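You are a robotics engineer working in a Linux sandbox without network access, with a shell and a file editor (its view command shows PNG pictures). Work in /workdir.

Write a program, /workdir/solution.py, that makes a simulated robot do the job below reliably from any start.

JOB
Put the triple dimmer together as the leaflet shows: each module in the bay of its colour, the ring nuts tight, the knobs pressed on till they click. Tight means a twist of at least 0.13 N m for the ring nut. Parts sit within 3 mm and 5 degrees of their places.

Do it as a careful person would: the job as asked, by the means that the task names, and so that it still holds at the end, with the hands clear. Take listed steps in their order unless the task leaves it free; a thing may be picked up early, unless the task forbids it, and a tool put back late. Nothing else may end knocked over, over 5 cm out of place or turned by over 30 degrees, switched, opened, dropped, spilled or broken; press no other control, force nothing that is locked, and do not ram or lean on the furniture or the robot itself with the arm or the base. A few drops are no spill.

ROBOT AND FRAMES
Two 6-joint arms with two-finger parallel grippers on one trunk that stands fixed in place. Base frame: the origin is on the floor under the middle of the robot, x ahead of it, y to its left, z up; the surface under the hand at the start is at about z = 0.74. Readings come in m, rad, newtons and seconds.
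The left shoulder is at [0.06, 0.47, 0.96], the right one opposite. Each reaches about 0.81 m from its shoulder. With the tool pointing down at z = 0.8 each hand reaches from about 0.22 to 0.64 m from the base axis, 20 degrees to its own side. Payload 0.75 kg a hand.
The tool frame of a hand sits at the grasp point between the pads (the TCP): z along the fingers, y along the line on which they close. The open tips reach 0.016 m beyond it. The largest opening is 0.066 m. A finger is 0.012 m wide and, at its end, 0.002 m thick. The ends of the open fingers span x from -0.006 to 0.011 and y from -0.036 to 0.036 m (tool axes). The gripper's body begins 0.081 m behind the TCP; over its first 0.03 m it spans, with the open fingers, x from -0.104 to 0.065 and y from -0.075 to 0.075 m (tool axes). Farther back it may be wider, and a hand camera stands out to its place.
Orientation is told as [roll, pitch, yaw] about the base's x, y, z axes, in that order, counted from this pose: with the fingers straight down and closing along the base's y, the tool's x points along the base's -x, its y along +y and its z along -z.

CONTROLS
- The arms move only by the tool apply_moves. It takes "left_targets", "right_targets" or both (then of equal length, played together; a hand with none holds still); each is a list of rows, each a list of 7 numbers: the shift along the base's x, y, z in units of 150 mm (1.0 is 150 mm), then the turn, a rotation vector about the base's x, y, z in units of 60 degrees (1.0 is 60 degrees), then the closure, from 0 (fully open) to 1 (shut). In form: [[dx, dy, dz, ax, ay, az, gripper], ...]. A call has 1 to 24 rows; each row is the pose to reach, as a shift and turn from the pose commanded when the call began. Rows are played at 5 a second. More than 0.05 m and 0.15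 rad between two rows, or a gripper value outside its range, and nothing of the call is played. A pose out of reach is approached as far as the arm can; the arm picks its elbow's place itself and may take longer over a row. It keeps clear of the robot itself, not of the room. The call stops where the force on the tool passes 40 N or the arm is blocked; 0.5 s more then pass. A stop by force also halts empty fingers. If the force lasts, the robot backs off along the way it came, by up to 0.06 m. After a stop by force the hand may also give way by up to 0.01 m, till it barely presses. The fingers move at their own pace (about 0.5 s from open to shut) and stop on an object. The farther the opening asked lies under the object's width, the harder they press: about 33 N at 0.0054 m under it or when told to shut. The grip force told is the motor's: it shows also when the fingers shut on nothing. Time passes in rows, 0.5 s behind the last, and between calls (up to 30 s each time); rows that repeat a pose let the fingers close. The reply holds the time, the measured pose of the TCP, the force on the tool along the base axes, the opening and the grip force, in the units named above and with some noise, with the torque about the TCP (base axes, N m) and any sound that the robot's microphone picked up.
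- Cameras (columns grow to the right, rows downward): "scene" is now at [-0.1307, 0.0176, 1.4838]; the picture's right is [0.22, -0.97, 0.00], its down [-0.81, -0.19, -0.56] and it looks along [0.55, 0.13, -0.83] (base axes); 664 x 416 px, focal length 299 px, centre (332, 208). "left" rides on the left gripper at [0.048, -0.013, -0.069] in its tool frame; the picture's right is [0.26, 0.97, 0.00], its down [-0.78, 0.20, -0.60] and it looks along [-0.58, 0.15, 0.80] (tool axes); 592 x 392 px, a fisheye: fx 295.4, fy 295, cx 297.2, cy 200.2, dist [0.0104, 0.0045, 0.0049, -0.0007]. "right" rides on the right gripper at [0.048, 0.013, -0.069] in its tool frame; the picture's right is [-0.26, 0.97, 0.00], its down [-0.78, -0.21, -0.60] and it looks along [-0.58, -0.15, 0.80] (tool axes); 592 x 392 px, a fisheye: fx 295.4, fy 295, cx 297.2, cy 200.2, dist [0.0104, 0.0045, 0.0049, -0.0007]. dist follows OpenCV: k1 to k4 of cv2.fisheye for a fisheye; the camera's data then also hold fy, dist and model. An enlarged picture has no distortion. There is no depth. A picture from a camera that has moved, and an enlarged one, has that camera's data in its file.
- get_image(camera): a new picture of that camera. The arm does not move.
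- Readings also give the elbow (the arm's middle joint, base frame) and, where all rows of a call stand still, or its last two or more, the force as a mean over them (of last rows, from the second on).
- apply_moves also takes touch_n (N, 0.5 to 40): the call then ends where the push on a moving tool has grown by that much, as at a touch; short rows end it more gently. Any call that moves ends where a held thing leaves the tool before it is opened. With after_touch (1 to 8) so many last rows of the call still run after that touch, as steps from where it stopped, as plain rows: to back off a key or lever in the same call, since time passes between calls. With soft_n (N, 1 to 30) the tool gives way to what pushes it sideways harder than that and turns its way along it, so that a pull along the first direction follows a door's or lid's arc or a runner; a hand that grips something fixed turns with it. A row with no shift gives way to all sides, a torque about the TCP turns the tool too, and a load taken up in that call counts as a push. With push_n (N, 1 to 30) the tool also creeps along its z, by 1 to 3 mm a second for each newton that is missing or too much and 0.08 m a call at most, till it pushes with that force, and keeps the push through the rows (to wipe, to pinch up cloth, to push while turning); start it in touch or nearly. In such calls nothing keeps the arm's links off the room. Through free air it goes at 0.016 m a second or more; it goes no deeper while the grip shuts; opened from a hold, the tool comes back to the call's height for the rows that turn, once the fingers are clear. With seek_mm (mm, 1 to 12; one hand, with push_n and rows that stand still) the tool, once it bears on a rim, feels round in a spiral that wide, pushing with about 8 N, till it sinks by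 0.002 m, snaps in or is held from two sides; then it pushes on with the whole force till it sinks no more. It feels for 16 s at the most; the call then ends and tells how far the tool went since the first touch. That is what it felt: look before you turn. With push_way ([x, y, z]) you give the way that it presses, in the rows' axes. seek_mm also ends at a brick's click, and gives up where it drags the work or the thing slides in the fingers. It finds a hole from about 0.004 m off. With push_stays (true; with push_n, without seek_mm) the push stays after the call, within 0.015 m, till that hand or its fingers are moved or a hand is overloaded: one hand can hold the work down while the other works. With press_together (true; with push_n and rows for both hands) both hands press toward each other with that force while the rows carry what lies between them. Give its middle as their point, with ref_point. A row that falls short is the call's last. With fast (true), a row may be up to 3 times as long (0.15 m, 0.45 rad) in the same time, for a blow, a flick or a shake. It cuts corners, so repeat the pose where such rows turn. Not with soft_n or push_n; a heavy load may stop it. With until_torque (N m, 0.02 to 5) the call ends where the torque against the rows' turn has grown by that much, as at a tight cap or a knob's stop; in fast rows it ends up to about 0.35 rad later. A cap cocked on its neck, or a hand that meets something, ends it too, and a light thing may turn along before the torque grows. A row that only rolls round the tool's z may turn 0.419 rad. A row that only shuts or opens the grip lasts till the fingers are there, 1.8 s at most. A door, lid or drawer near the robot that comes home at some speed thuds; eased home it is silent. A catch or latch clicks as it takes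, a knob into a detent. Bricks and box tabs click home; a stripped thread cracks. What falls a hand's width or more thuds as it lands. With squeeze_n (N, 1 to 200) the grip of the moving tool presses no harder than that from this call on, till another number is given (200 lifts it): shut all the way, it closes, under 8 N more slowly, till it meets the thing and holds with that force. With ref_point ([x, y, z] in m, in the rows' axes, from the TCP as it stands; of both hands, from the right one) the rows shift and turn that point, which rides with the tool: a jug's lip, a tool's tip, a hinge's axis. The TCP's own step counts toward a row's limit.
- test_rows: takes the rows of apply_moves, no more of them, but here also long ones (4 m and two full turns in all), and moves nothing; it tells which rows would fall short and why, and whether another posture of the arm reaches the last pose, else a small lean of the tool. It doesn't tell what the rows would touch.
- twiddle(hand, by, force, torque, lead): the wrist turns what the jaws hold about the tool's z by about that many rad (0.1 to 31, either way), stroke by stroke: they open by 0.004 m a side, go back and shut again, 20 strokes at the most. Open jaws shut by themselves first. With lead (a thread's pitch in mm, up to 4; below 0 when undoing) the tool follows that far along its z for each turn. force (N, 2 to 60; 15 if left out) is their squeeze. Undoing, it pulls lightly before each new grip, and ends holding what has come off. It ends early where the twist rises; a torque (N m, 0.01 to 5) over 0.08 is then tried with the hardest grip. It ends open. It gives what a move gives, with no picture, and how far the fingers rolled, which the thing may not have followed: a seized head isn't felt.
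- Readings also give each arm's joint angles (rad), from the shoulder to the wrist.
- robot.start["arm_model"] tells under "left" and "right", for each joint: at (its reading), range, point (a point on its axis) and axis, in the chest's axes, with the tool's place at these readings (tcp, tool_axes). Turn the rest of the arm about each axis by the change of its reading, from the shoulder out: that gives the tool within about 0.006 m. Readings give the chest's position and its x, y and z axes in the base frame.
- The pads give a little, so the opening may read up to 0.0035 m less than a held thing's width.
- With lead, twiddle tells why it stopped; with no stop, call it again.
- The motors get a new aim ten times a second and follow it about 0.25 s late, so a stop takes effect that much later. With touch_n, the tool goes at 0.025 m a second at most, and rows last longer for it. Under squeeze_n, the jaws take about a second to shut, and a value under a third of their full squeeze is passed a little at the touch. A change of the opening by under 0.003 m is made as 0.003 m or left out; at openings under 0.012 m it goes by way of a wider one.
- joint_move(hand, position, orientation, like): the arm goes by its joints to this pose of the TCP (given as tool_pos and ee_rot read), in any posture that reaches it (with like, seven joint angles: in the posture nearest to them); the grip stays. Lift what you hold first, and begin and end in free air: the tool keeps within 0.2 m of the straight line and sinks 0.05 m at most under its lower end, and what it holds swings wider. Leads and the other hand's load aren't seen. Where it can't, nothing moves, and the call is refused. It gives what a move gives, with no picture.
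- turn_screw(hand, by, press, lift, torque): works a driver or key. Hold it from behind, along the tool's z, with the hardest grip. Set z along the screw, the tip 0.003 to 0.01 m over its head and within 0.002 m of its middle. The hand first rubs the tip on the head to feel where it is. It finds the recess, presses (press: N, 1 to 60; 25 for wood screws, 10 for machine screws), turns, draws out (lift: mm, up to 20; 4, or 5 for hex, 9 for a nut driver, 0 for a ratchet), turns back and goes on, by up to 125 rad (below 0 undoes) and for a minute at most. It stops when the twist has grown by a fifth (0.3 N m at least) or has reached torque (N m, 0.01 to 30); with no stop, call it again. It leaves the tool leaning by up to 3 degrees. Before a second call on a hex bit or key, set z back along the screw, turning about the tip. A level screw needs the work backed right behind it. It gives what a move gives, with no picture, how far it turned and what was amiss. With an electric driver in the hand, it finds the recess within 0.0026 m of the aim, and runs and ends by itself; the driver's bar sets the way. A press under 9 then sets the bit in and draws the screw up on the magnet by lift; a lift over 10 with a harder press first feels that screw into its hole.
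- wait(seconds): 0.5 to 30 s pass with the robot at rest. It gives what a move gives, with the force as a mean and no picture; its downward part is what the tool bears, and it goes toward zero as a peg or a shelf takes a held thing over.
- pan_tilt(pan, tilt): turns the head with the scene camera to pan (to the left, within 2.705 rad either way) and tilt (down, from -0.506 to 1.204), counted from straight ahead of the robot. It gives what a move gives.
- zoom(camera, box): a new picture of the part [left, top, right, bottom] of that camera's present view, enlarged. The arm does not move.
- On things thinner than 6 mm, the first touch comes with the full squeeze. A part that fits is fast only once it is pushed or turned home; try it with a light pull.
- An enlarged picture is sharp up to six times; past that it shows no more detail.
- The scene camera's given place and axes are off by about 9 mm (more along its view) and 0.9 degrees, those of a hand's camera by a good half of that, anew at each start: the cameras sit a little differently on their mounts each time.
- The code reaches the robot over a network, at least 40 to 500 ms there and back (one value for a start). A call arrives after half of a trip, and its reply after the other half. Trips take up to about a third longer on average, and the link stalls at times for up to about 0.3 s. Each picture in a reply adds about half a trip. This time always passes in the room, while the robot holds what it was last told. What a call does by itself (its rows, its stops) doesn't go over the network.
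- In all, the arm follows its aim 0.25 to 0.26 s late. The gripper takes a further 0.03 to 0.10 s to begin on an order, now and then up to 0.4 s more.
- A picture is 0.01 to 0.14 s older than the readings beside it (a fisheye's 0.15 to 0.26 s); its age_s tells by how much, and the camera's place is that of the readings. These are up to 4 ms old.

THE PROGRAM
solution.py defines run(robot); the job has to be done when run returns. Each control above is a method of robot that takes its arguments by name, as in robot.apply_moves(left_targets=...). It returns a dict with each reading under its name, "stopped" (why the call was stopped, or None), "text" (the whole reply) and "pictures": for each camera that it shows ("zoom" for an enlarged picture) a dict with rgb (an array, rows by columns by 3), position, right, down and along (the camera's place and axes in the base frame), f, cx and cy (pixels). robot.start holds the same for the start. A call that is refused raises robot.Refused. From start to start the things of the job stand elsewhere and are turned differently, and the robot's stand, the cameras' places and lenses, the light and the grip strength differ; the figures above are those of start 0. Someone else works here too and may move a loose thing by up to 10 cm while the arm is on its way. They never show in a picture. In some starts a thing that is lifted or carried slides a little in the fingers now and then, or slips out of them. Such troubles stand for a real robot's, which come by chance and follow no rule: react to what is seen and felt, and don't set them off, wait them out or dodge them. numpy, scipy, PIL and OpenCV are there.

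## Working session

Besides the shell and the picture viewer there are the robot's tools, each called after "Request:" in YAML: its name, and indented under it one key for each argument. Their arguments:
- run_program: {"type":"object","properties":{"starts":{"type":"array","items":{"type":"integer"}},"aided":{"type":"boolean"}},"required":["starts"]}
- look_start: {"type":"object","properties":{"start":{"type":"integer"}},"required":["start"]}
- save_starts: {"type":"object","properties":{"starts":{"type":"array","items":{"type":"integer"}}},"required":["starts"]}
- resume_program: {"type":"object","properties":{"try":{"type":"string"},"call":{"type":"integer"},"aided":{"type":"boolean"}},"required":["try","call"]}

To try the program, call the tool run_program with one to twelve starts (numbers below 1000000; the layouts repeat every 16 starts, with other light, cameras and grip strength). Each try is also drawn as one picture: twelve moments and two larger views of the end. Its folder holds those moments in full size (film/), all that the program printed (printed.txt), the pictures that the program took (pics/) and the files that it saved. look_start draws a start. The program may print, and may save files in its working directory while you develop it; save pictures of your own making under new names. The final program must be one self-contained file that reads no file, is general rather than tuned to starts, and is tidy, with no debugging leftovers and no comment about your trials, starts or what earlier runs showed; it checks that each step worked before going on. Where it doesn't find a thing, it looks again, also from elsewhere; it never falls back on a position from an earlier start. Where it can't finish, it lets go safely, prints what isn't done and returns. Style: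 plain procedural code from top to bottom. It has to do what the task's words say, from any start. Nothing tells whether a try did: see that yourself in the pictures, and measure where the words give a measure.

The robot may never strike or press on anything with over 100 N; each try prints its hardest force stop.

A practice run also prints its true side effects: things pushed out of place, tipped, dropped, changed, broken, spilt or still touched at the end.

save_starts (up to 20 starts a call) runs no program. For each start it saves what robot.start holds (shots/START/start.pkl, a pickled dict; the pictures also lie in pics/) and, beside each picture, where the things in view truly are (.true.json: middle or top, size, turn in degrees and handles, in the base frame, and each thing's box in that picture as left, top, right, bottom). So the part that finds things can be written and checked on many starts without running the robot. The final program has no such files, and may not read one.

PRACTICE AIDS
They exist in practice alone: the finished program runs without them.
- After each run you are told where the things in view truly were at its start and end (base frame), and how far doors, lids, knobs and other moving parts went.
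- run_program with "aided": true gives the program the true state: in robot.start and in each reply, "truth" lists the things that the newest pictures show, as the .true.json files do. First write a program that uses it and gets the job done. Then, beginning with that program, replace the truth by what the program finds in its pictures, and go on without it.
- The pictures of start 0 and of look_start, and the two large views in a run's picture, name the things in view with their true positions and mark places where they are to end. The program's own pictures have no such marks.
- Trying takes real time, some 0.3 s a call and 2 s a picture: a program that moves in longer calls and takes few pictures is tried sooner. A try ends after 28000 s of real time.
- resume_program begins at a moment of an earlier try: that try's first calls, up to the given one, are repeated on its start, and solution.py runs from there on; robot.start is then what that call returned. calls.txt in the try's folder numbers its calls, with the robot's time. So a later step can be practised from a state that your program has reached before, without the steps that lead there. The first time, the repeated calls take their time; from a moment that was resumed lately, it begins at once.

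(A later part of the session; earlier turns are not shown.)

```bash
cd /workdir; cat dev/p0_head.py dev/p1_arm.py
```

```text
"""Assembles the triple dimmer: modules, shield, face plate, ring nuts, knobs."""
import itertools

import cv2
import numpy as np
from numpy.linalg import inv, norm
from scipy.optimize import least_squares
from scipy.spatial import ConvexHull
from scipy.spatial.transform import Rotation

MM = 0.001
DEG = np.pi / 180
X, Y, Z = np.eye(3)
HANDS = ("left", "right")

state = {}
arms = {}


# ---------------------------------------------------------------- geometry

def turn(vector):
    return Rotation.from_rotvec(np.reshape(vector, (-1, 3))).as_matrix().reshape(*np.shape(vector), 3)


def turn_vector(matrix):
    return Rotation.from_matrix(matrix).as_rotvec()


def frame(rotation=np.eye(3), origin=(0, 0, 0)):
    rotation, origin = np.asarray(rotation), np.asarray(origin)
    pose = np.zeros(np.broadcast_shapes(rotation.shape[:-2], origin.shape[:-1]) + (4, 4))
    pose[..., :3, :3], pose[..., :3, 3], pose[..., 3, 3] = rotation, origin, 1
    return pose


def shift(x=0.0, y=0.0, z=0.0):
    return frame(origin=(x, y, z))


def spin(axis, angle):
    return frame(turn(np.multiply.outer(angle, axis)))


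def twist(six):
    return frame(turn(six[3:]), six[:3])


def untwist(pose):
    return np.r_[pose[:3, 3], turn_vector(pose[:3, :3])]


def carry(pose, points):
    """Points given in a frame (or in each of many frames), in the frame's parent."""
    points = np.asarray(points, float)
    if points.ndim == 1:
        return pose[..., :3, :3] @ points + pose[..., :3, 3]
    return points @ np.swapaxes(pose[..., :3, :3], -1, -2) + pose[..., None, :3, 3]


def unit(vector):
    return vector / (norm(vector, axis=-1, keepdims=True) + 1e-12)


def angle_between(a, b):
    return np.arccos(np.clip(np.sum(unit(a) * unit(b), -1), -1, 1))


def heading(vector):
    return np.arctan2(vector[..., 1], vector[..., 0])


def grid(*axes):
    return np.stack(np.meshgrid(*axes, indexing="ij"), -1).reshape(-1, len(axes))


def span(half, step):
    return np.arange(-round(half / step), round(half / step) + 1) * step


# ---------------------------------------------------------------- arms

TOOL_DOWN = np.diag([-1.0, 1.0, -1.0])
FLANGE = turn(-90 * DEG * Y) @ TOOL_DOWN
JOINT_LOW = np.array([-1.6, -1.0, 0.56, -1.9, 0.15, -2.99])
JOINT_HIGH = np.array([2.0, 1.22, 2.75, 1.9, 2.19, 2.99])
JOINT_FRICTION = np.array([2.2, 2.1, 7.1, 3.0, 3.2, 2.6]) * 1e-3
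JOINT_FRICTION_PER_SAG = np.array([0, 0.59, 0, 0, 0, 0])
JOINT_SOFTNESS = np.array([3.0, 1.0, 1.0, 5.3, 2.5, 5.0])
JOINT_STIFFNESS = 240.0
FULL_OPENING = 66 * MM


def command(name, **arguments):
    reply = getattr(state["robot"], name)(**arguments)
    if "left_tool_pos" in reply:
        state["reading"] = reply
        state["sounds"] += [text for text in reply["text"].splitlines() if text.startswith("heard")]
    return reply


def read_pose(hand):
    reading = state["reading"]
    rotation = Rotation.from_euler("xyz", reading[hand + "_ee_rot"]).as_matrix() @ TOOL_DOWN
    return frame(rotation, reading[hand + "_tool_pos"])


def camera_pose(picture):
    axes = np.array([picture["right"], picture["down"], picture["along"]]).T
    return frame(Rotation.from_matrix(axes).as_matrix(), picture["position"])


def set_up_arm(hand, start):
    model = start["arm_model"][hand]
    points = np.array(model["point"]) + start["chest position"]
    upper = points[3] - points[1]
    arms[hand] = {
        "side": 1 if hand == "left" else -1,
        "signs": np.array([1, 0, 0, 1, 0, 1]) * (np.sign(model["axis"][0][2]) - 1) + 1,
        "shoulder": points[1],
        "lengths": (norm(upper), norm(points[5] - points[3]),
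                    norm(np.subtract(model["tcp"], model["point"][5]))),
        "crank": angle_between(upper, Z) - model["at"][1],
        "mount": inv(read_pose(hand)) @ camera_pose(start["pictures"][hand]),
        "errors": np.zeros(18),
        "closure": 0.0,
        "held": None,
        "unsure": True,
    }
    arms[hand]["aim"] = joints_now(hand) + lead(hand, joints_now(hand), 0)


def forward(hand, joints):
    """Tool pose for joint angles, as the robot reckons it."""
    arm = arms[hand]
    upper, fore, tool_length = arm["lengths"]
    q = np.moveaxis(joints * arm["signs"], -1, 0)
    elbow = spin(Z, q[0]) @ spin(Y, q[1] + arm["crank"]) @ shift(z=upper)
    wrist = elbow @ spin(Y, q[2] - 90 * DEG - arm["crank"]) @ shift(x=fore)
    tip = wrist @ spin(X, q[3]) @ spin(Y, q[4]) @ spin(X, q[5]) @ frame(FLANGE, tool_length * X)
    return frame(origin=arm["shoulder"]) @ tip


def backward(hand, pose):
    """Joint angles (elbow up) for a tool pose, as the robot reckons it."""
    arm = arms[hand]
    upper, fore, tool_length = arm["lengths"]
    wrist = pose[..., :3, 3] - tool_length * pose[..., :3, 2] - arm["shoulder"]
    reach = norm(wrist, axis=-1)
    lift = np.arccos(np.clip((upper**2 + reach**2 - fore**2) / (2 * upper * reach), -1, 1))
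    bend = np.arccos(np.clip((reach**2 - upper**2 - fore**2) / (2 * upper * fore), -1, 1))
    q0, q1 = heading(wrist), angle_between(wrist, Z) - lift - arm["crank"]
    q2 = bend + arm["crank"]
    forearm = (spin(Z, q0) @ spin(Y, q1 + q2 - 90 * DEG))[..., :3, :3]
    rest = np.swapaxes(forearm, -1, -2) @ pose[..., :3, :3] @ FLANGE.T
    q3 = np.arctan2(rest[..., 1, 0], -rest[..., 2, 0])
    q4 = np.arccos(np.clip(rest[..., 0, 0], -1, 1))
    q5 = np.arctan2(rest[..., 0, 1], rest[..., 0, 2])
    return np.stack([q0, q1, q2, q3, q4, q5], -1) * arm["signs"]


def true_pose(hand, joints, errors=None):
    """Tool pose corrected for the joints' offsets and for the place of the arm's foot."""
    errors = arms[hand]["errors"] if errors is None else errors
    return twist(errors[6:12]) @ forward(hand, joints + errors[:6])


def eye_mount(hand, errors=None):
    errors = arms[hand]["errors"] if errors is None else errors
    return arms[hand]["mount"] @ twist(errors[12:])


def joints_for(hand, pose):
    errors = arms[hand]["errors"]
    return backward(hand, inv(twist(errors[6:12])) @ pose) - errors[:6]


def joint_margin(joints):
    return np.minimum(joints - JOINT_LOW, JOINT_HIGH - joints).min(-1)


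def joints_now(hand):
    return backward(hand, read_pose(hand))


def tool_now(hand):
    return true_pose(hand, joints_now(hand))


def opening(hand):
    return state["reading"][hand + "_grip_width"]


def slopes(function, joints):
    """Change of a function of the joint angles with each joint."""
    joints = joints[..., None, :]
    return (function(joints + 1e-6 * np.eye(6)) - function(joints)) / 1e-6


def lead(hand, joints, ways):
    """How far the aim must lie beyond the joints to carry the arm's weight and move them these ways."""
    upper, _, tool_length = arms[hand]["lengths"]

    def energy(q):
        tool = forward(hand, q)
        elbow = upper * np.cos(q[..., 1] + arms[hand]["crank"])
        wrist = tool[..., 2, 3] - tool_length * tool[..., 2, 2]
        return 0.0193 * elbow + 0.0296 * wrist + 0.00165 * tool[..., 2, 2]

    sag = JOINT_SOFTNESS * slopes(energy, joints)
    return sag + ways * (JOINT_FRICTION + JOINT_FRICTION_PER_SAG * np.abs(sag))


def pushing(hand, joints, force):
    """The aim with which the arm, standing at these joint angles, pushes with a force."""
    pose = true_pose(hand, joints)
    ahead = joints_for(hand, shift(*unit(force) * MM) @ pose) - joints_for(hand, pose)
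    torques = slopes(lambda q: true_pose(hand, q)[..., :3, 3] @ force, joints)
    return joints + lead(hand, joints, np.clip(ahead / 3e-4, -1, 1)) + JOINT_SOFTNESS * torques / JOINT_STIFFNESS


def subdivide(hand, path, stride, swing):
    """Joint waypoints after the first, so close that the tool shifts and turns no more than given."""
    poses = forward(hand, path)
    turns = turn_vector(poses[1:, :3, :3] @ np.swapaxes(poses[:-1, :3, :3], 1, 2))
    sizes = np.maximum(norm(np.diff(poses[:, :3, 3], axis=0), axis=1) / stride, norm(turns, axis=1) / swing)
    steps = np.abs(np.diff(path, axis=0))
    sizes = np.where(steps[:, :5].max(1) < 1e-9, steps[:, 5] / 0.41, sizes)
    return np.vstack([np.linspace(a, b, int(size) + 2)[1:] for a, b, size in zip(path, path[1:], sizes)])


def send(hand, aims, **options):
    """Plays joint aims as rows, and keeps track of the aim that the robot is left with."""
    arm = arms[hand]
    aims = subdivide(hand, np.vstack([arm["aim"], aims]), 0.047, 0.143)
    for batch in np.array_split(aims, (len(aims) + 23) // 24):
        origin, poses = forward(hand, arm["aim"]), forward(hand, batch)
        rows = np.c_[(poses[:, :3, 3] - origin[:3, 3]) / 0.15,
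                     turn_vector(poses[:, :3, :3] @ origin[:3, :3].T) / (60 * DEG),
                     np.full(len(batch), arm["closure"])]
        reply = command("apply_moves", **{hand + "_targets": rows.tolist()}, **options)
        if reply["stopped"]:
            arm.update(aim=joints_now(hand) + lead(hand, joints_now(hand), 0), unsure=True)
            break
        arm["aim"] = batch[-1]
    return reply


def follow(hand, path, stride=0.035, swing=0.11, **options):
    """Runs along joint waypoints, with the aim leading so that the joints truly get there."""
    start = joints_now(hand)
    path = np.vstack([start, path])
    distinct = np.abs(np.diff(path, axis=0)).max(1) > 1e-5
    path = subdivide(hand, path[np.r_[True, distinct[:-1], distinct[-1] or not distinct.any()]], stride, swing)
    ways = np.clip(np.diff(np.vstack([start, path]), axis=0) / 3e-4, -1, 1)
    aims = path + lead(hand, path, ways)
    settling = 3 if np.abs(path[-1] - np.vstack([start, path])[-2]).max() > 0.025 else 1
    return send(hand, [*aims, *[aims[-1]] * settling], **options)


def anchor(hand):
    """Sets the aim anew by the joints, where it is no longer known. The hand must be in free air."""
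    joints = joints_now(hand)
    aim = joints + lead(hand, joints, 0)
    pose = forward(hand, aim)
    like = np.array(state["reading"][hand + "_joint angles"])
    try:
        command("joint_move", hand=hand, position=pose[:3, 3].tolist(), like=like.tolist(),
                orientation=Rotation.from_matrix(pose[:3, :3] @ TOOL_DOWN).as_euler("xyz").tolist())
        arms[hand].update(aim=aim, unsure=False)
    except state["robot"].Refused as refusal:
        print("The aim could not be set anew:", refusal)


def between(start, goal, count):
    """Poses along the straight way from start to goal, both included."""
    share = np.linspace(0, 1, count)[:, None]
    rotation = turn(share * turn_vector(goal[:3, :3] @ start[:3, :3].T)) @ start[:3, :3]
    return frame(rotation, start[:3, 3] + share * (goal[:3, 3] - start[:3, 3]))


def glide(hand, goal, stride=0.012):
    """Moves the tool straight to a pose."""
    start = tool_now(hand)
    count = 2 + int(norm(goal[:3, 3] - start[:3, 3]) / stride)
    return follow(hand, joints_for(hand, between(start, goal, count)[1:]), stride * 1.2)


def set_jaws(hand, width, **options):
    """Opens or shuts the jaws while the arm pushes no way."""
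    arms[hand]["closure"] = float(np.clip(1 - width / FULL_OPENING, 0, 1))
    return send(hand, [pushing(hand, joints_now(hand), 0 * Z)] * 3, **options)


def rise(hand, height):
    """Lifts the tool straight up out of a touch."""
    glide(hand, shift(z=height) @ tool_now(hand))
    if arms[hand]["unsure"]:
        anchor(hand)


def come_down(hand, goal, heights):
    """Lowers the tool onto a pose by way of some heights (mm), till it is held up; gives its miss."""
    for height in heights:
        target = shift(z=height * MM) @ goal
        reply = glide(hand, target, stride=0.006)
        log("    down", height, mm(tool_now(hand)[:3, 3] - target[:3, 3]), reply["stopped"] or "") #DBG
        if reply["stopped"] or tool_now(hand)[2, 3] - target[2, 3] > 4.5 * MM:
            break
    return tool_now(hand)[:3, 3] - goal[:3, 3] - heights[-1] * MM * Z


def settle_on(hand, goal, heights):
    """Lowers the tool onto a pose, and again where it comes to rest well off it; gives its miss."""
    for _ in range(3):
        miss = come_down(hand, goal, heights)
        if norm(miss) < 2 * MM or arms[hand]["unsure"]:
            break
        heights = heights[-1] + 16, heights[-1]
    return miss
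```

```bash
cd /workdir; cat dev/p2_shapes.py dev/p3_see.py
```

```text
# ---------------------------------------------------------------- shapes (sizes in mm)

BOARD_TOP, BOARD_THICKNESS = 0.752, 12 * MM
TABLE_TOP = BOARD_TOP - BOARD_THICKNESS
BAY_PITCH = 50


def line(a, b, step=3, weight=1.0):
    """Samples of an edge: place, direction and how surely the edge shows."""
    a, b = np.array(a, float), np.array(b, float)
    count = max(2, int(norm(b - a) / step))
    places = a + np.outer((np.arange(count) + 0.5) / count, b - a)
    return np.c_[places * MM, np.tile([*unit(b - a), weight], (count, 1))]


def outline(corners, step=3, weight=1.0):
    return np.vstack([line(a, b, step, weight) for a, b in zip(corners, np.roll(corners, -1, 0))])


def rectangle(x, y, z, middle=(0, 0)):
    return np.array([(-x, -y, z), (-x, y, z), (x, y, z), (x, -y, z)]) + (*middle, 0)


def ring(radius, z, count=32, middle=(0, 0)):
    angles = np.arange(count) * 2 * np.pi / count
    return np.c_[radius * np.cos(angles), radius * np.sin(angles), np.full(count, z)] + (*middle, 0)


def circle(radius, z, count=32, middle=(0, 0), weight=1.0):
    return np.c_[ring(radius, z, count, middle) * MM, np.cross(Z, ring(1, 0, count)), np.full(count, weight)]


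def solid(*corners):
    """The planes that bound a convex body."""
    return np.unique(np.round(ConvexHull(np.vstack(corners) * MM).equations, 7), axis=0)


def block(x, y, low, high, middle=(0, 0)):
    return solid(rectangle(x, y, low, middle), rectangle(x, y, high, middle))


def shape(edges, solids=(), cones=()):
    """Sharp edges, convex bodies that hide edges, and cones (radius, z, radius, z, weight) about z."""
    solids = [*solids, *(solid(ring(r0, z0, 24), ring(r1, z1, 24)) for r0, z0, r1, z1, _ in cones)]
    return {"edges": np.vstack(edges), "solids": solids, "cones": cones}


BAYS = np.array([-1, 0, 1]) * BAY_PITCH
HOUSING = shape(
    [outline(rectangle(29, 84, 29)), outline(rectangle(22.8, 81.3, 29)),
     *(outline(rectangle(16, 10, 3, (0, y)), 2) for y in BAYS),
     *(line((x, -60, 0), (x, 60, 0), 4, 0.5) for x in (-29, 29)),
     *(line((x, y, 10), (x, y, 29), 3, 0.5) for x, y, _ in rectangle(29, 84, 0))],
    [block(29, 84, 0, 3), *(block(3.1, 84, 0, 29, (x, 0)) for x in (-25.9, 25.9)),
     *(block(29, 1.35, 0, 29, (0, y)) for y in (-82.65, 82.65)),
     *(block(23, 2, 0, 12.5, (0, y + side)) for y in BAYS for side in (-15.7, 15.7))])

MODULE = shape(
    [outline(rectangle(21.9, 12.9, 25.7), 2), outline(rectangle(21.8, 12.8, 0.3), 2, 0.7),
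     *(line((x, y, 1), (x, y, 25), 2, 0.7) for x, y, _ in rectangle(21.8, 12.8, 0)),
     *(circle(2.6, 26, 12, (x, y)) for x, y, _ in rectangle(16.15, 6.55, 0)),
     circle(5, 26, 16, weight=0.7), circle(2.1, 53.2, 12, weight=0.7)],
    [block(21.8, 12.8, 0.3, 25.7)], [(5, 26, 5, 36.8, 1), (3, 38, 3, 51, 1)])
KNOB = shape([circle(14.9, 0, 40), circle(11.3, 0, 32), circle(13.05, 24, 40)],
             cones=[(14.9, 0, 14.65, 21.3, 1), (14.65, 21.3, 13.05, 24, 0.3)])
NUT = shape([circle(radius, z, count) for radius, count in ((9.85, 32), (5.9, 20)) for z in (0, 8)],
            cones=[(9.85, 0, 9.85, 8, 0.5)])
PLATE = shape([outline(rectangle(29, 84, 3)), outline(rectangle(29, 84, 0), 6, 0.3),
               *(circle(5.8, 3, 20, (0, y)) for y in BAYS)], [block(29, 84, 0, 3)])


def axis_turns(tilts, step):
    """Turns that point the z axis all round at these tilts (degrees)."""
    return [spin(Z, towards) @ spin(Y, tilt * DEG) for tilt in tilts
            for towards in np.linspace(0, 2 * np.pi, max(1, round(360 * np.sin(tilt * DEG) / step)), endpoint=False)]


# For each kind of part: the step by which it is sought, the height of its middle, the radius of a close look, the
# area it covers in a picture, boxes or cylinders (half sizes, middle) that fill it, balls (x, y, z, radius) that
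# cover it, and the ways it may lie.
MODULE.update(
    round=False, cell=1.2, middle=13, radius=48, area=(500, 4000),
    bodies=[((22, 13, 13), (0, 0, 13)), ((5, 13.6), (0, 0, 39.6))],
    balls=[(-11, 0, 13, 19), (11, 0, 13, 19), (0, 0, 43, 11)],
    turns=[*(tip @ spin(Z, yaw * DEG) for tip in axis_turns((0, 20), 30) for yaw in range(0, 180, 10)),
           *(tip @ spin(Z, yaw * DEG) for tip in axis_turns([90], 10) for yaw in (0, 90))])
KNOB.update(round=True, cell=1.2, middle=12, radius=36, area=(150, 1600),
            bodies=[((15, 12), (0, 0, 12))], balls=[(0, 0, 12, 19)],
            turns=axis_turns((0, 25, 65, 90, 115, 155, 180), 12))
NUT.update(round=True, cell=0.8, middle=4, radius=32, area=(50, 600),
           bodies=[((10, 4), (0, 0, 4))], balls=[(0, 0, 4, 11)],
           turns=axis_turns((0, 20, 35, 50, 70), 15) + axis_turns([90], 12)[:15])
PLATE.update(round=False, cell=1.6, middle=1.5, radius=95, bodies=[((29, 84, 1.5), (0, 0, 1.5))],
             balls=[(x, y, 1.5, 12) for x in (-19, 19) for y in span(75, 25)],
             turns=np.array([spin(Z, yaw) @ spin(X, pitch) @ spin(Y, roll)
                             for yaw, pitch, roll in grid(span(12, 4), span(24, 8), span(45, 15)) * DEG]))
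COLOURS = ("red", "green", "blue")
KINDS = {"red": MODULE, "green": MODULE, "blue": MODULE, "knob": KNOB, "nut": NUT, "shield": PLATE, "face plate": PLATE}

LEAFLET_LEAN = spin(Y, -63 * DEG)
LEAFLET_CORNERS = carry(LEAFLET_LEAN, rectangle(148.5, 210, 0, (148.5, 0)))
LEAFLET = shape([outline(LEAFLET_CORNERS, 10)])

FINGER = np.array([(-1.6, 0, 16), (8.3, 0, 16), (-1.6, 2, 16), (8.3, 2, 16),
                   (-14.4, 3.6, -20), (15.6, 3.6, -20), (-14.4, 17.8, -20), (15.6, 17.8, -20),
                   (-25, 7, -55), (25, 7, -55), (-25, 33, -55), (25, 33, -55)])
FINGER_SOLIDS = {side: solid(FINGER * (1, side, 1)) for side in (-1, 1)}


# ---------------------------------------------------------------- pictures

# From red, green and blue to brightness and two colour balances, which shadows change less.
TONES = np.float32([[0.3, 1.5, 0], [0.5, -1.5, 1.5], [0.2, 0, -1.5]])


def project(picture, points):
    """Pixels of points given in the base frame."""
    x, y, z = np.moveaxis(carry(inv(picture["pose"]), points), -1, 0)
    if picture.get("model") == "fisheye":
        radius = np.hypot(x, y) + 1e-9
        angle = np.arctan2(radius, z)
        scale = angle * np.polyval([*picture["dist"][::-1], 1], angle**2) / radius
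    else:
        scale = 1 / np.maximum(z, 1e-4)
    return np.stack([picture["cx"] + picture["f"] * x * scale,
                     picture["cy"] + picture.get("fy", picture["f"]) * y * scale], -1) - 0.5


def onto_level(picture, pixels, z):
    """Where the rays through pixels of an undistorted picture meet a level plane."""
    flat = (np.asarray(pixels) + 0.5 - (picture["cx"], picture["cy"])) / picture["f"]
    rays = np.concatenate([flat, np.ones_like(flat[..., :1])], -1) @ picture["pose"][:3, :3].T
    eye = picture["pose"][:3, 3]
    return eye + rays * (z - eye[2]) / np.minimum(rays[..., 2:], -1e-3)


def within(picture, pixels, margin=4):
    rows, columns = picture["rgb"].shape[:2]
    return np.all((pixels > margin) & (pixels < (columns - margin, rows - margin)), -1)


def sample(image, pixels):
    flat = np.resize(pixels.astype(np.float32), (pixels.size // 2048 + 1, 1024, 2))
    values = cv2.remap(image, flat, None, cv2.INTER_LINEAR, borderMode=cv2.BORDER_REPLICATE)
    return values.reshape(flat.size // 2, -1)[:pixels.size // 2].reshape(*pixels.shape[:-1], -1)


def locate_camera(picture):
    """Sets the picture's true camera pose, and the fingers that stand in its view."""
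    camera = picture["camera"]
    if camera == "scene":
        picture.update(pose=state["scene_fix"] @ camera_pose(picture), screens=[])
        return picture
    tool = true_pose(camera, picture["joints"])
    picture.update(tool=tool, pose=tool @ eye_mount(camera),
                   screens=[(tool @ shift(y=side * picture["opening"] / 2), [planes], -1.0 * MM)
                            for side, planes in FINGER_SOLIDS.items()])
    return picture


def develop(picture, camera):
    picture = dict(picture, camera=camera)
    picture["smooth"] = cv2.GaussianBlur(picture["rgb"].astype(np.float32), (0, 0), 0.7) + 16
    if camera in HANDS:
        picture["joints"] = backward(camera, camera_pose(picture) @ inv(arms[camera]["mount"]))
        picture["opening"] = opening(camera)
    return locate_camera(picture)


def take_picture(camera):
    return develop(command("get_image", camera=camera)["pictures"][camera], camera)


def take_close_up(camera, point, radius):
    """An enlarged picture of a ball about a point."""
    view = dict(state["start"]["pictures"][camera])
    view["pose"] = tool_now(camera) @ eye_mount(camera) if camera in HANDS else state["scene_pose"]
    size = np.array(view["rgb"].shape[1::-1])
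    half = np.clip(view["f"] * radius / norm(point - view["pose"][:3, 3]), 40, size[1] / 2 - 1)
    middle = np.clip(project(view, point), half, size - half)
    box = np.r_[middle - half, middle + half].round().astype(int).tolist()
    return develop(command("zoom", camera=camera, box=box)["pictures"]["zoom"], camera)


def colour_balance(picture):
    """For each pixel, the logarithms of red over green, of green, and of blue over green."""
    if "balance" not in picture:
        logs = np.log(cv2.GaussianBlur(picture["rgb"].astype(np.float32), (0, 0), 1.2) + 4)
        picture["balance"] = logs - logs[..., 1:2] * np.float32([1, 0, 1])
    return picture["balance"]


def white_of(picture, housing):
    pixels = project(picture, carry(housing, grid((-26, 26), span(80, 5), [29]) * MM))
    return np.median(sample(colour_balance(picture), pixels[within(picture, pixels)]), 0)


def colour_mask(picture, name):
    red, light, blue = np.moveaxis(colour_balance(picture) - state["white", picture["camera"]], -1, 0)
    if name == "nut":
        tint = np.hypot(red, blue)
        size = int(6 * MM * picture["f"] / (picture["pose"][2, 3] - TABLE_TOP)) * 2 + 1
        around = cv2.medianBlur((tint[::4, ::4] * 255).clip(0, 100).astype(np.uint8), size)
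        return tint < 0.65 * cv2.resize(around, tint.shape[::-1]) / 255 - 0.03
    return {"red": (red > 0.6) & (blue > -0.5), "green": (red < -0.25) & (blue < -0.1),
            "blue": (blue > 0.25) & (red < -0.15), "knob": (blue < -0.62) & (red > -0.1),
            "shield": (light < -0.35) & (np.abs(red + 0.02) < 0.08) & (np.abs(blue - 0.09) < 0.13),
            "face plate": (light > -0.2) & (red < 0.08) | (blue + red < -0.23) & (red > -0.1),
            "cloth": (red < 0.09) & (light < -0.4)}[name]


def colour_share(picture, name, points):
    """For each group of points, the share that the picture shows in the colour of a part."""
    return sample(colour_mask(picture, name).astype(np.float32), project(picture, points)).mean((-2, -1))


def bay_colours(picture):
    """The bay of each colour, from the patches on the housing's floor and front."""
    spots = np.vstack([grid(span(14, 4), span(8, 4), [3]), grid([-29], span(8, 4), (14, 17, 20))])
    points = carry(state["housing"], (spots + np.outer(BAYS, Y)[:, None]) * MM)
    votes = {name: colour_share(picture, name, points) for name in COLOURS}
    order = max(itertools.permutations(COLOURS), key=lambda names: sum(votes[it][k] for k, it in enumerate(names)))
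    return dict(zip(order, BAYS))


# ---------------------------------------------------------------- fitting shapes to pictures

def hidden(points, eye, pose, solids, skin):
    """Which points lie behind convex bodies, thinned by skin, as seen from the eye."""
    points, eye = carry(inv(pose), points), carry(inv(pose), eye)
    result = np.zeros(len(points), bool)
    for planes in solids:
        near = points @ planes[:, :3].T + planes[:, 3] + skin
        rate = eye @ planes[:, :3].T + planes[:, 3] + skin - near
        cut = -near / np.where(np.abs(rate) < 1e-12, 1e-12, rate)
        result |= np.where(rate < 0, cut, 0).max(1).clip(0) < np.where(rate >= 0, cut, 1).min(1).clip(None, 1)
    return result


def in_view(picture, points, more=()):
    """Which points lie within a picture and behind neither its screens nor some more."""
    shown = within(picture, project(picture, points))
    for screen in [*more, *picture["screens"]]:
        shown[shown] = ~hidden(points[shown], picture["pose"][:3, 3], *screen)
    return shown


def seen_edges(picture, model, pose):
    """The edge samples of a model, outlines of its cones included, that the picture can show."""
    local = carry(inv(pose), picture["pose"][:3, 3]) / MM
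    edges = [model["edges"]]
    for r0, z0, r1, z1, weight in model["cones"]:
        cosine = (r0 + (r1 - r0) * (local[2] - z0) / (z1 - z0)) / (norm(local[:2]) + 1e-9)
        for angle in heading(local) + np.array([-1, 1]) * np.arccos(cosine) if abs(cosine) < 1 else []:
            out = np.array([np.cos(angle), np.sin(angle), 0])
            edges.append(line(r0 * out + z0 * Z, r1 * out + z1 * Z, 2, weight))
    edges = np.vstack(edges)
    return edges[in_view(picture, carry(pose, edges[:, :3]), [(pose, model["solids"], 0.1 * MM)])]


def edge_pixels(picture, edges, pose):
    """Pixels of edge samples and the edges' normals in the picture."""
    pixels = project(picture, carry(pose, edges[:, :3]))
    along = unit(project(picture, carry(pose, edges[:, :3] + 1e-4 * edges[:, 3:6])) - pixels)
    return pixels, along[:, ::-1] * (-1, 1)


def edge_maps(picture, scale):
    """For eight directions, how strongly an edge of that direction shows about each pixel."""
    if ("maps", scale) not in picture:
        small = cv2.resize(picture["smooth"], None, fx=1 / scale, fy=1 / scale, interpolation=cv2.INTER_AREA)
        tones = np.log(small) @ TONES
        dx, dy = cv2.Sobel(tones, -1, 1, 0) / 4, cv2.Sobel(tones, -1, 0, 1) / 4
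        steps = [norm(dx * np.cos(a) + dy * np.sin(a), axis=2) for a in np.arange(8) * np.pi / 8]
        maps = [np.tanh(np.maximum(steps[k] - steps[k - 4] - 0.02, 0) / 0.15) for k in range(8)]
        picture["maps", scale] = np.array([cv2.GaussianBlur(cv2.dilate(m, np.ones((2, 2)), anchor=(0, 0)), (0, 0), 0.7)
                                           for m in maps], np.float32)
    return picture["maps", scale]


def sweep(pictures, model, poses, shifts, cell, keep):
    """Tries each pose at each shift against the pictures' edges, blurred to a cell's size; gives the best few."""
    scales = [max(1, round(cell * it["f"] / norm(poses[0][:3, 3] - it["pose"][:3, 3]))) for it in pictures]
    found = []
    for pose in poses:
        scores, total = np.zeros(len(shifts)), 4
        for picture, scale in zip(pictures, scales):
            maps, edges = edge_maps(picture, scale), seen_edges(picture, model, pose)
            edges = edges[np.linspace(0, len(edges) - 1, min(len(edges), 80)).astype(int)]
            bins = np.round(heading(edge_pixels(picture, edges, pose)[1]) / (np.pi / 8)).astype(int) % 8
            pixels = project(picture, carry(pose, edges[:, :3]) + shifts[:, None])
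            cells = np.clip((pixels + 0.5) / scale - 0.5, 0, np.array(maps.shape[:0:-1]) - 1).astype(int)
            scores += maps[bins, cells[..., 1], cells[..., 0]] * within(picture, pixels) @ edges[:, 6]
            total += edges[:, 6].sum()
        found.append((scores.max() / total, shift(*shifts[scores.argmax()]) @ pose))
    return [pose for _, pose in sorted(found, key=lambda item: -item[0])[:keep]]


def find_edges(picture, pixels, normals, reach):
    """For each pixel, how far along its normal the likeliest edge lies, and how clear it is."""
    steps = np.arange(-reach - 1.5, reach + 1.6, 0.5)
    across, along = normals[:, None, None], normals[:, None, None, ::-1] * (1, -1)
    patch = pixels[:, None, None] + steps[:, None, None] * across + np.array([[-1.5], [0], [1.5]]) * along
    profile = sample(picture["smooth"], patch).mean(2)
    profile = profile / profile.mean(1, keepdims=True) @ TONES
    contrast = norm(profile[:, 4:] - profile[:, :-4], axis=2)
    before, middle, after, steps = contrast[:, :-2], contrast[:, 1:-1], contrast[:, 2:], steps[3:-3]
    merit = (middle >= after) * (middle > before) * np.tanh(middle / 0.2) * np.exp(-(steps / reach) ** 2)
    at = np.arange(len(pixels)), merit.argmax(1)
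    fine = (before - after)[at] / np.minimum((before - 2 * middle + after)[at], -1e-9)
    return steps[at[1]] + np.clip(fine / 4, -0.5, 0.5), np.tanh((middle[at] / 0.1) ** 2) * (merit[at] > 0)


def refine(pictures, model, pose, spread, reaches=(6, 4, 3, 2, 2, 1.5), prior=None, pivot=None):
    """Draws a pose onto the pictures' edges; spread is how far it may go from the prior, in a pivot's axes."""
    prior = pose if prior is None else prior
    into = np.eye(4) if pivot is None else inv(pivot) @ prior
    nudges = [twist(step) for step in np.eye(6) * 1e-5]
    levers = np.array([untwist(into @ nudge @ inv(into)) / spread for nudge in nudges]) / 1e-5
    stiffness = levers @ levers.T
    for reach in reaches:
        rows, misses, clear, weights = [], [], [], []
        for picture in pictures:
            edges = seen_edges(picture, model, pose)
            if len(edges) < 8:
                continue
            pixels, normals = edge_pixels(picture, edges, pose)
            offsets, clarity = find_edges(picture, pixels, normals, reach)
            moved = project(picture, carry(pose @ nudges, edges[:, :3])) - pixels
            rows.append((moved * normals).sum(2).T / 1e-5)
            misses.append(offsets), clear.append(clarity), weights.append(edges[:, 6])
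        if not rows:
            return {"pose": pose, "quality": 0.0, "merit": -np.inf, "shown": 0.0}
        rows, misses, clear, weights = map(np.concatenate, (rows, misses, clear, weights))
        step, pull = np.zeros(6), stiffness @ untwist(inv(prior) @ pose)
        for _ in range(4):
            trust = clear * weights / (1 + ((misses - rows @ step) / (0.3 * reach)) ** 2)
            sureness = rows.T @ (rows * trust[:, None])
            step = np.linalg.solve(sureness + stiffness, rows.T @ (trust * misses) - pull)
        pose = pose @ twist(step)
    support = clear * weights * np.exp(-((misses - rows @ step) / 1.2) ** 2)
    return {"pose": pose, "quality": support.sum() / (weights.sum() + 4), "sureness": sureness,
            "merit": support.sum() - 0.4 * weights.sum(),
            "shown": weights.sum() / model["edges"][:, 6].sum() / len(pictures)}


def best_fit(pictures, model, poses, spread, **options):
    fits = [refine(pictures, model, pose, spread, **options) for pose in poses]
    return max(fits, key=lambda fit: fit["quality"], default={"pose": None, "quality": 0.0})


def level_shifts(half_x, half_y, step):
    return grid(span(half_x, step), span(half_y, step), [0])


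def view_shifts(picture, half, step):
    return level_shifts(half, half, step) @ picture["pose"][:3, :3].T
```

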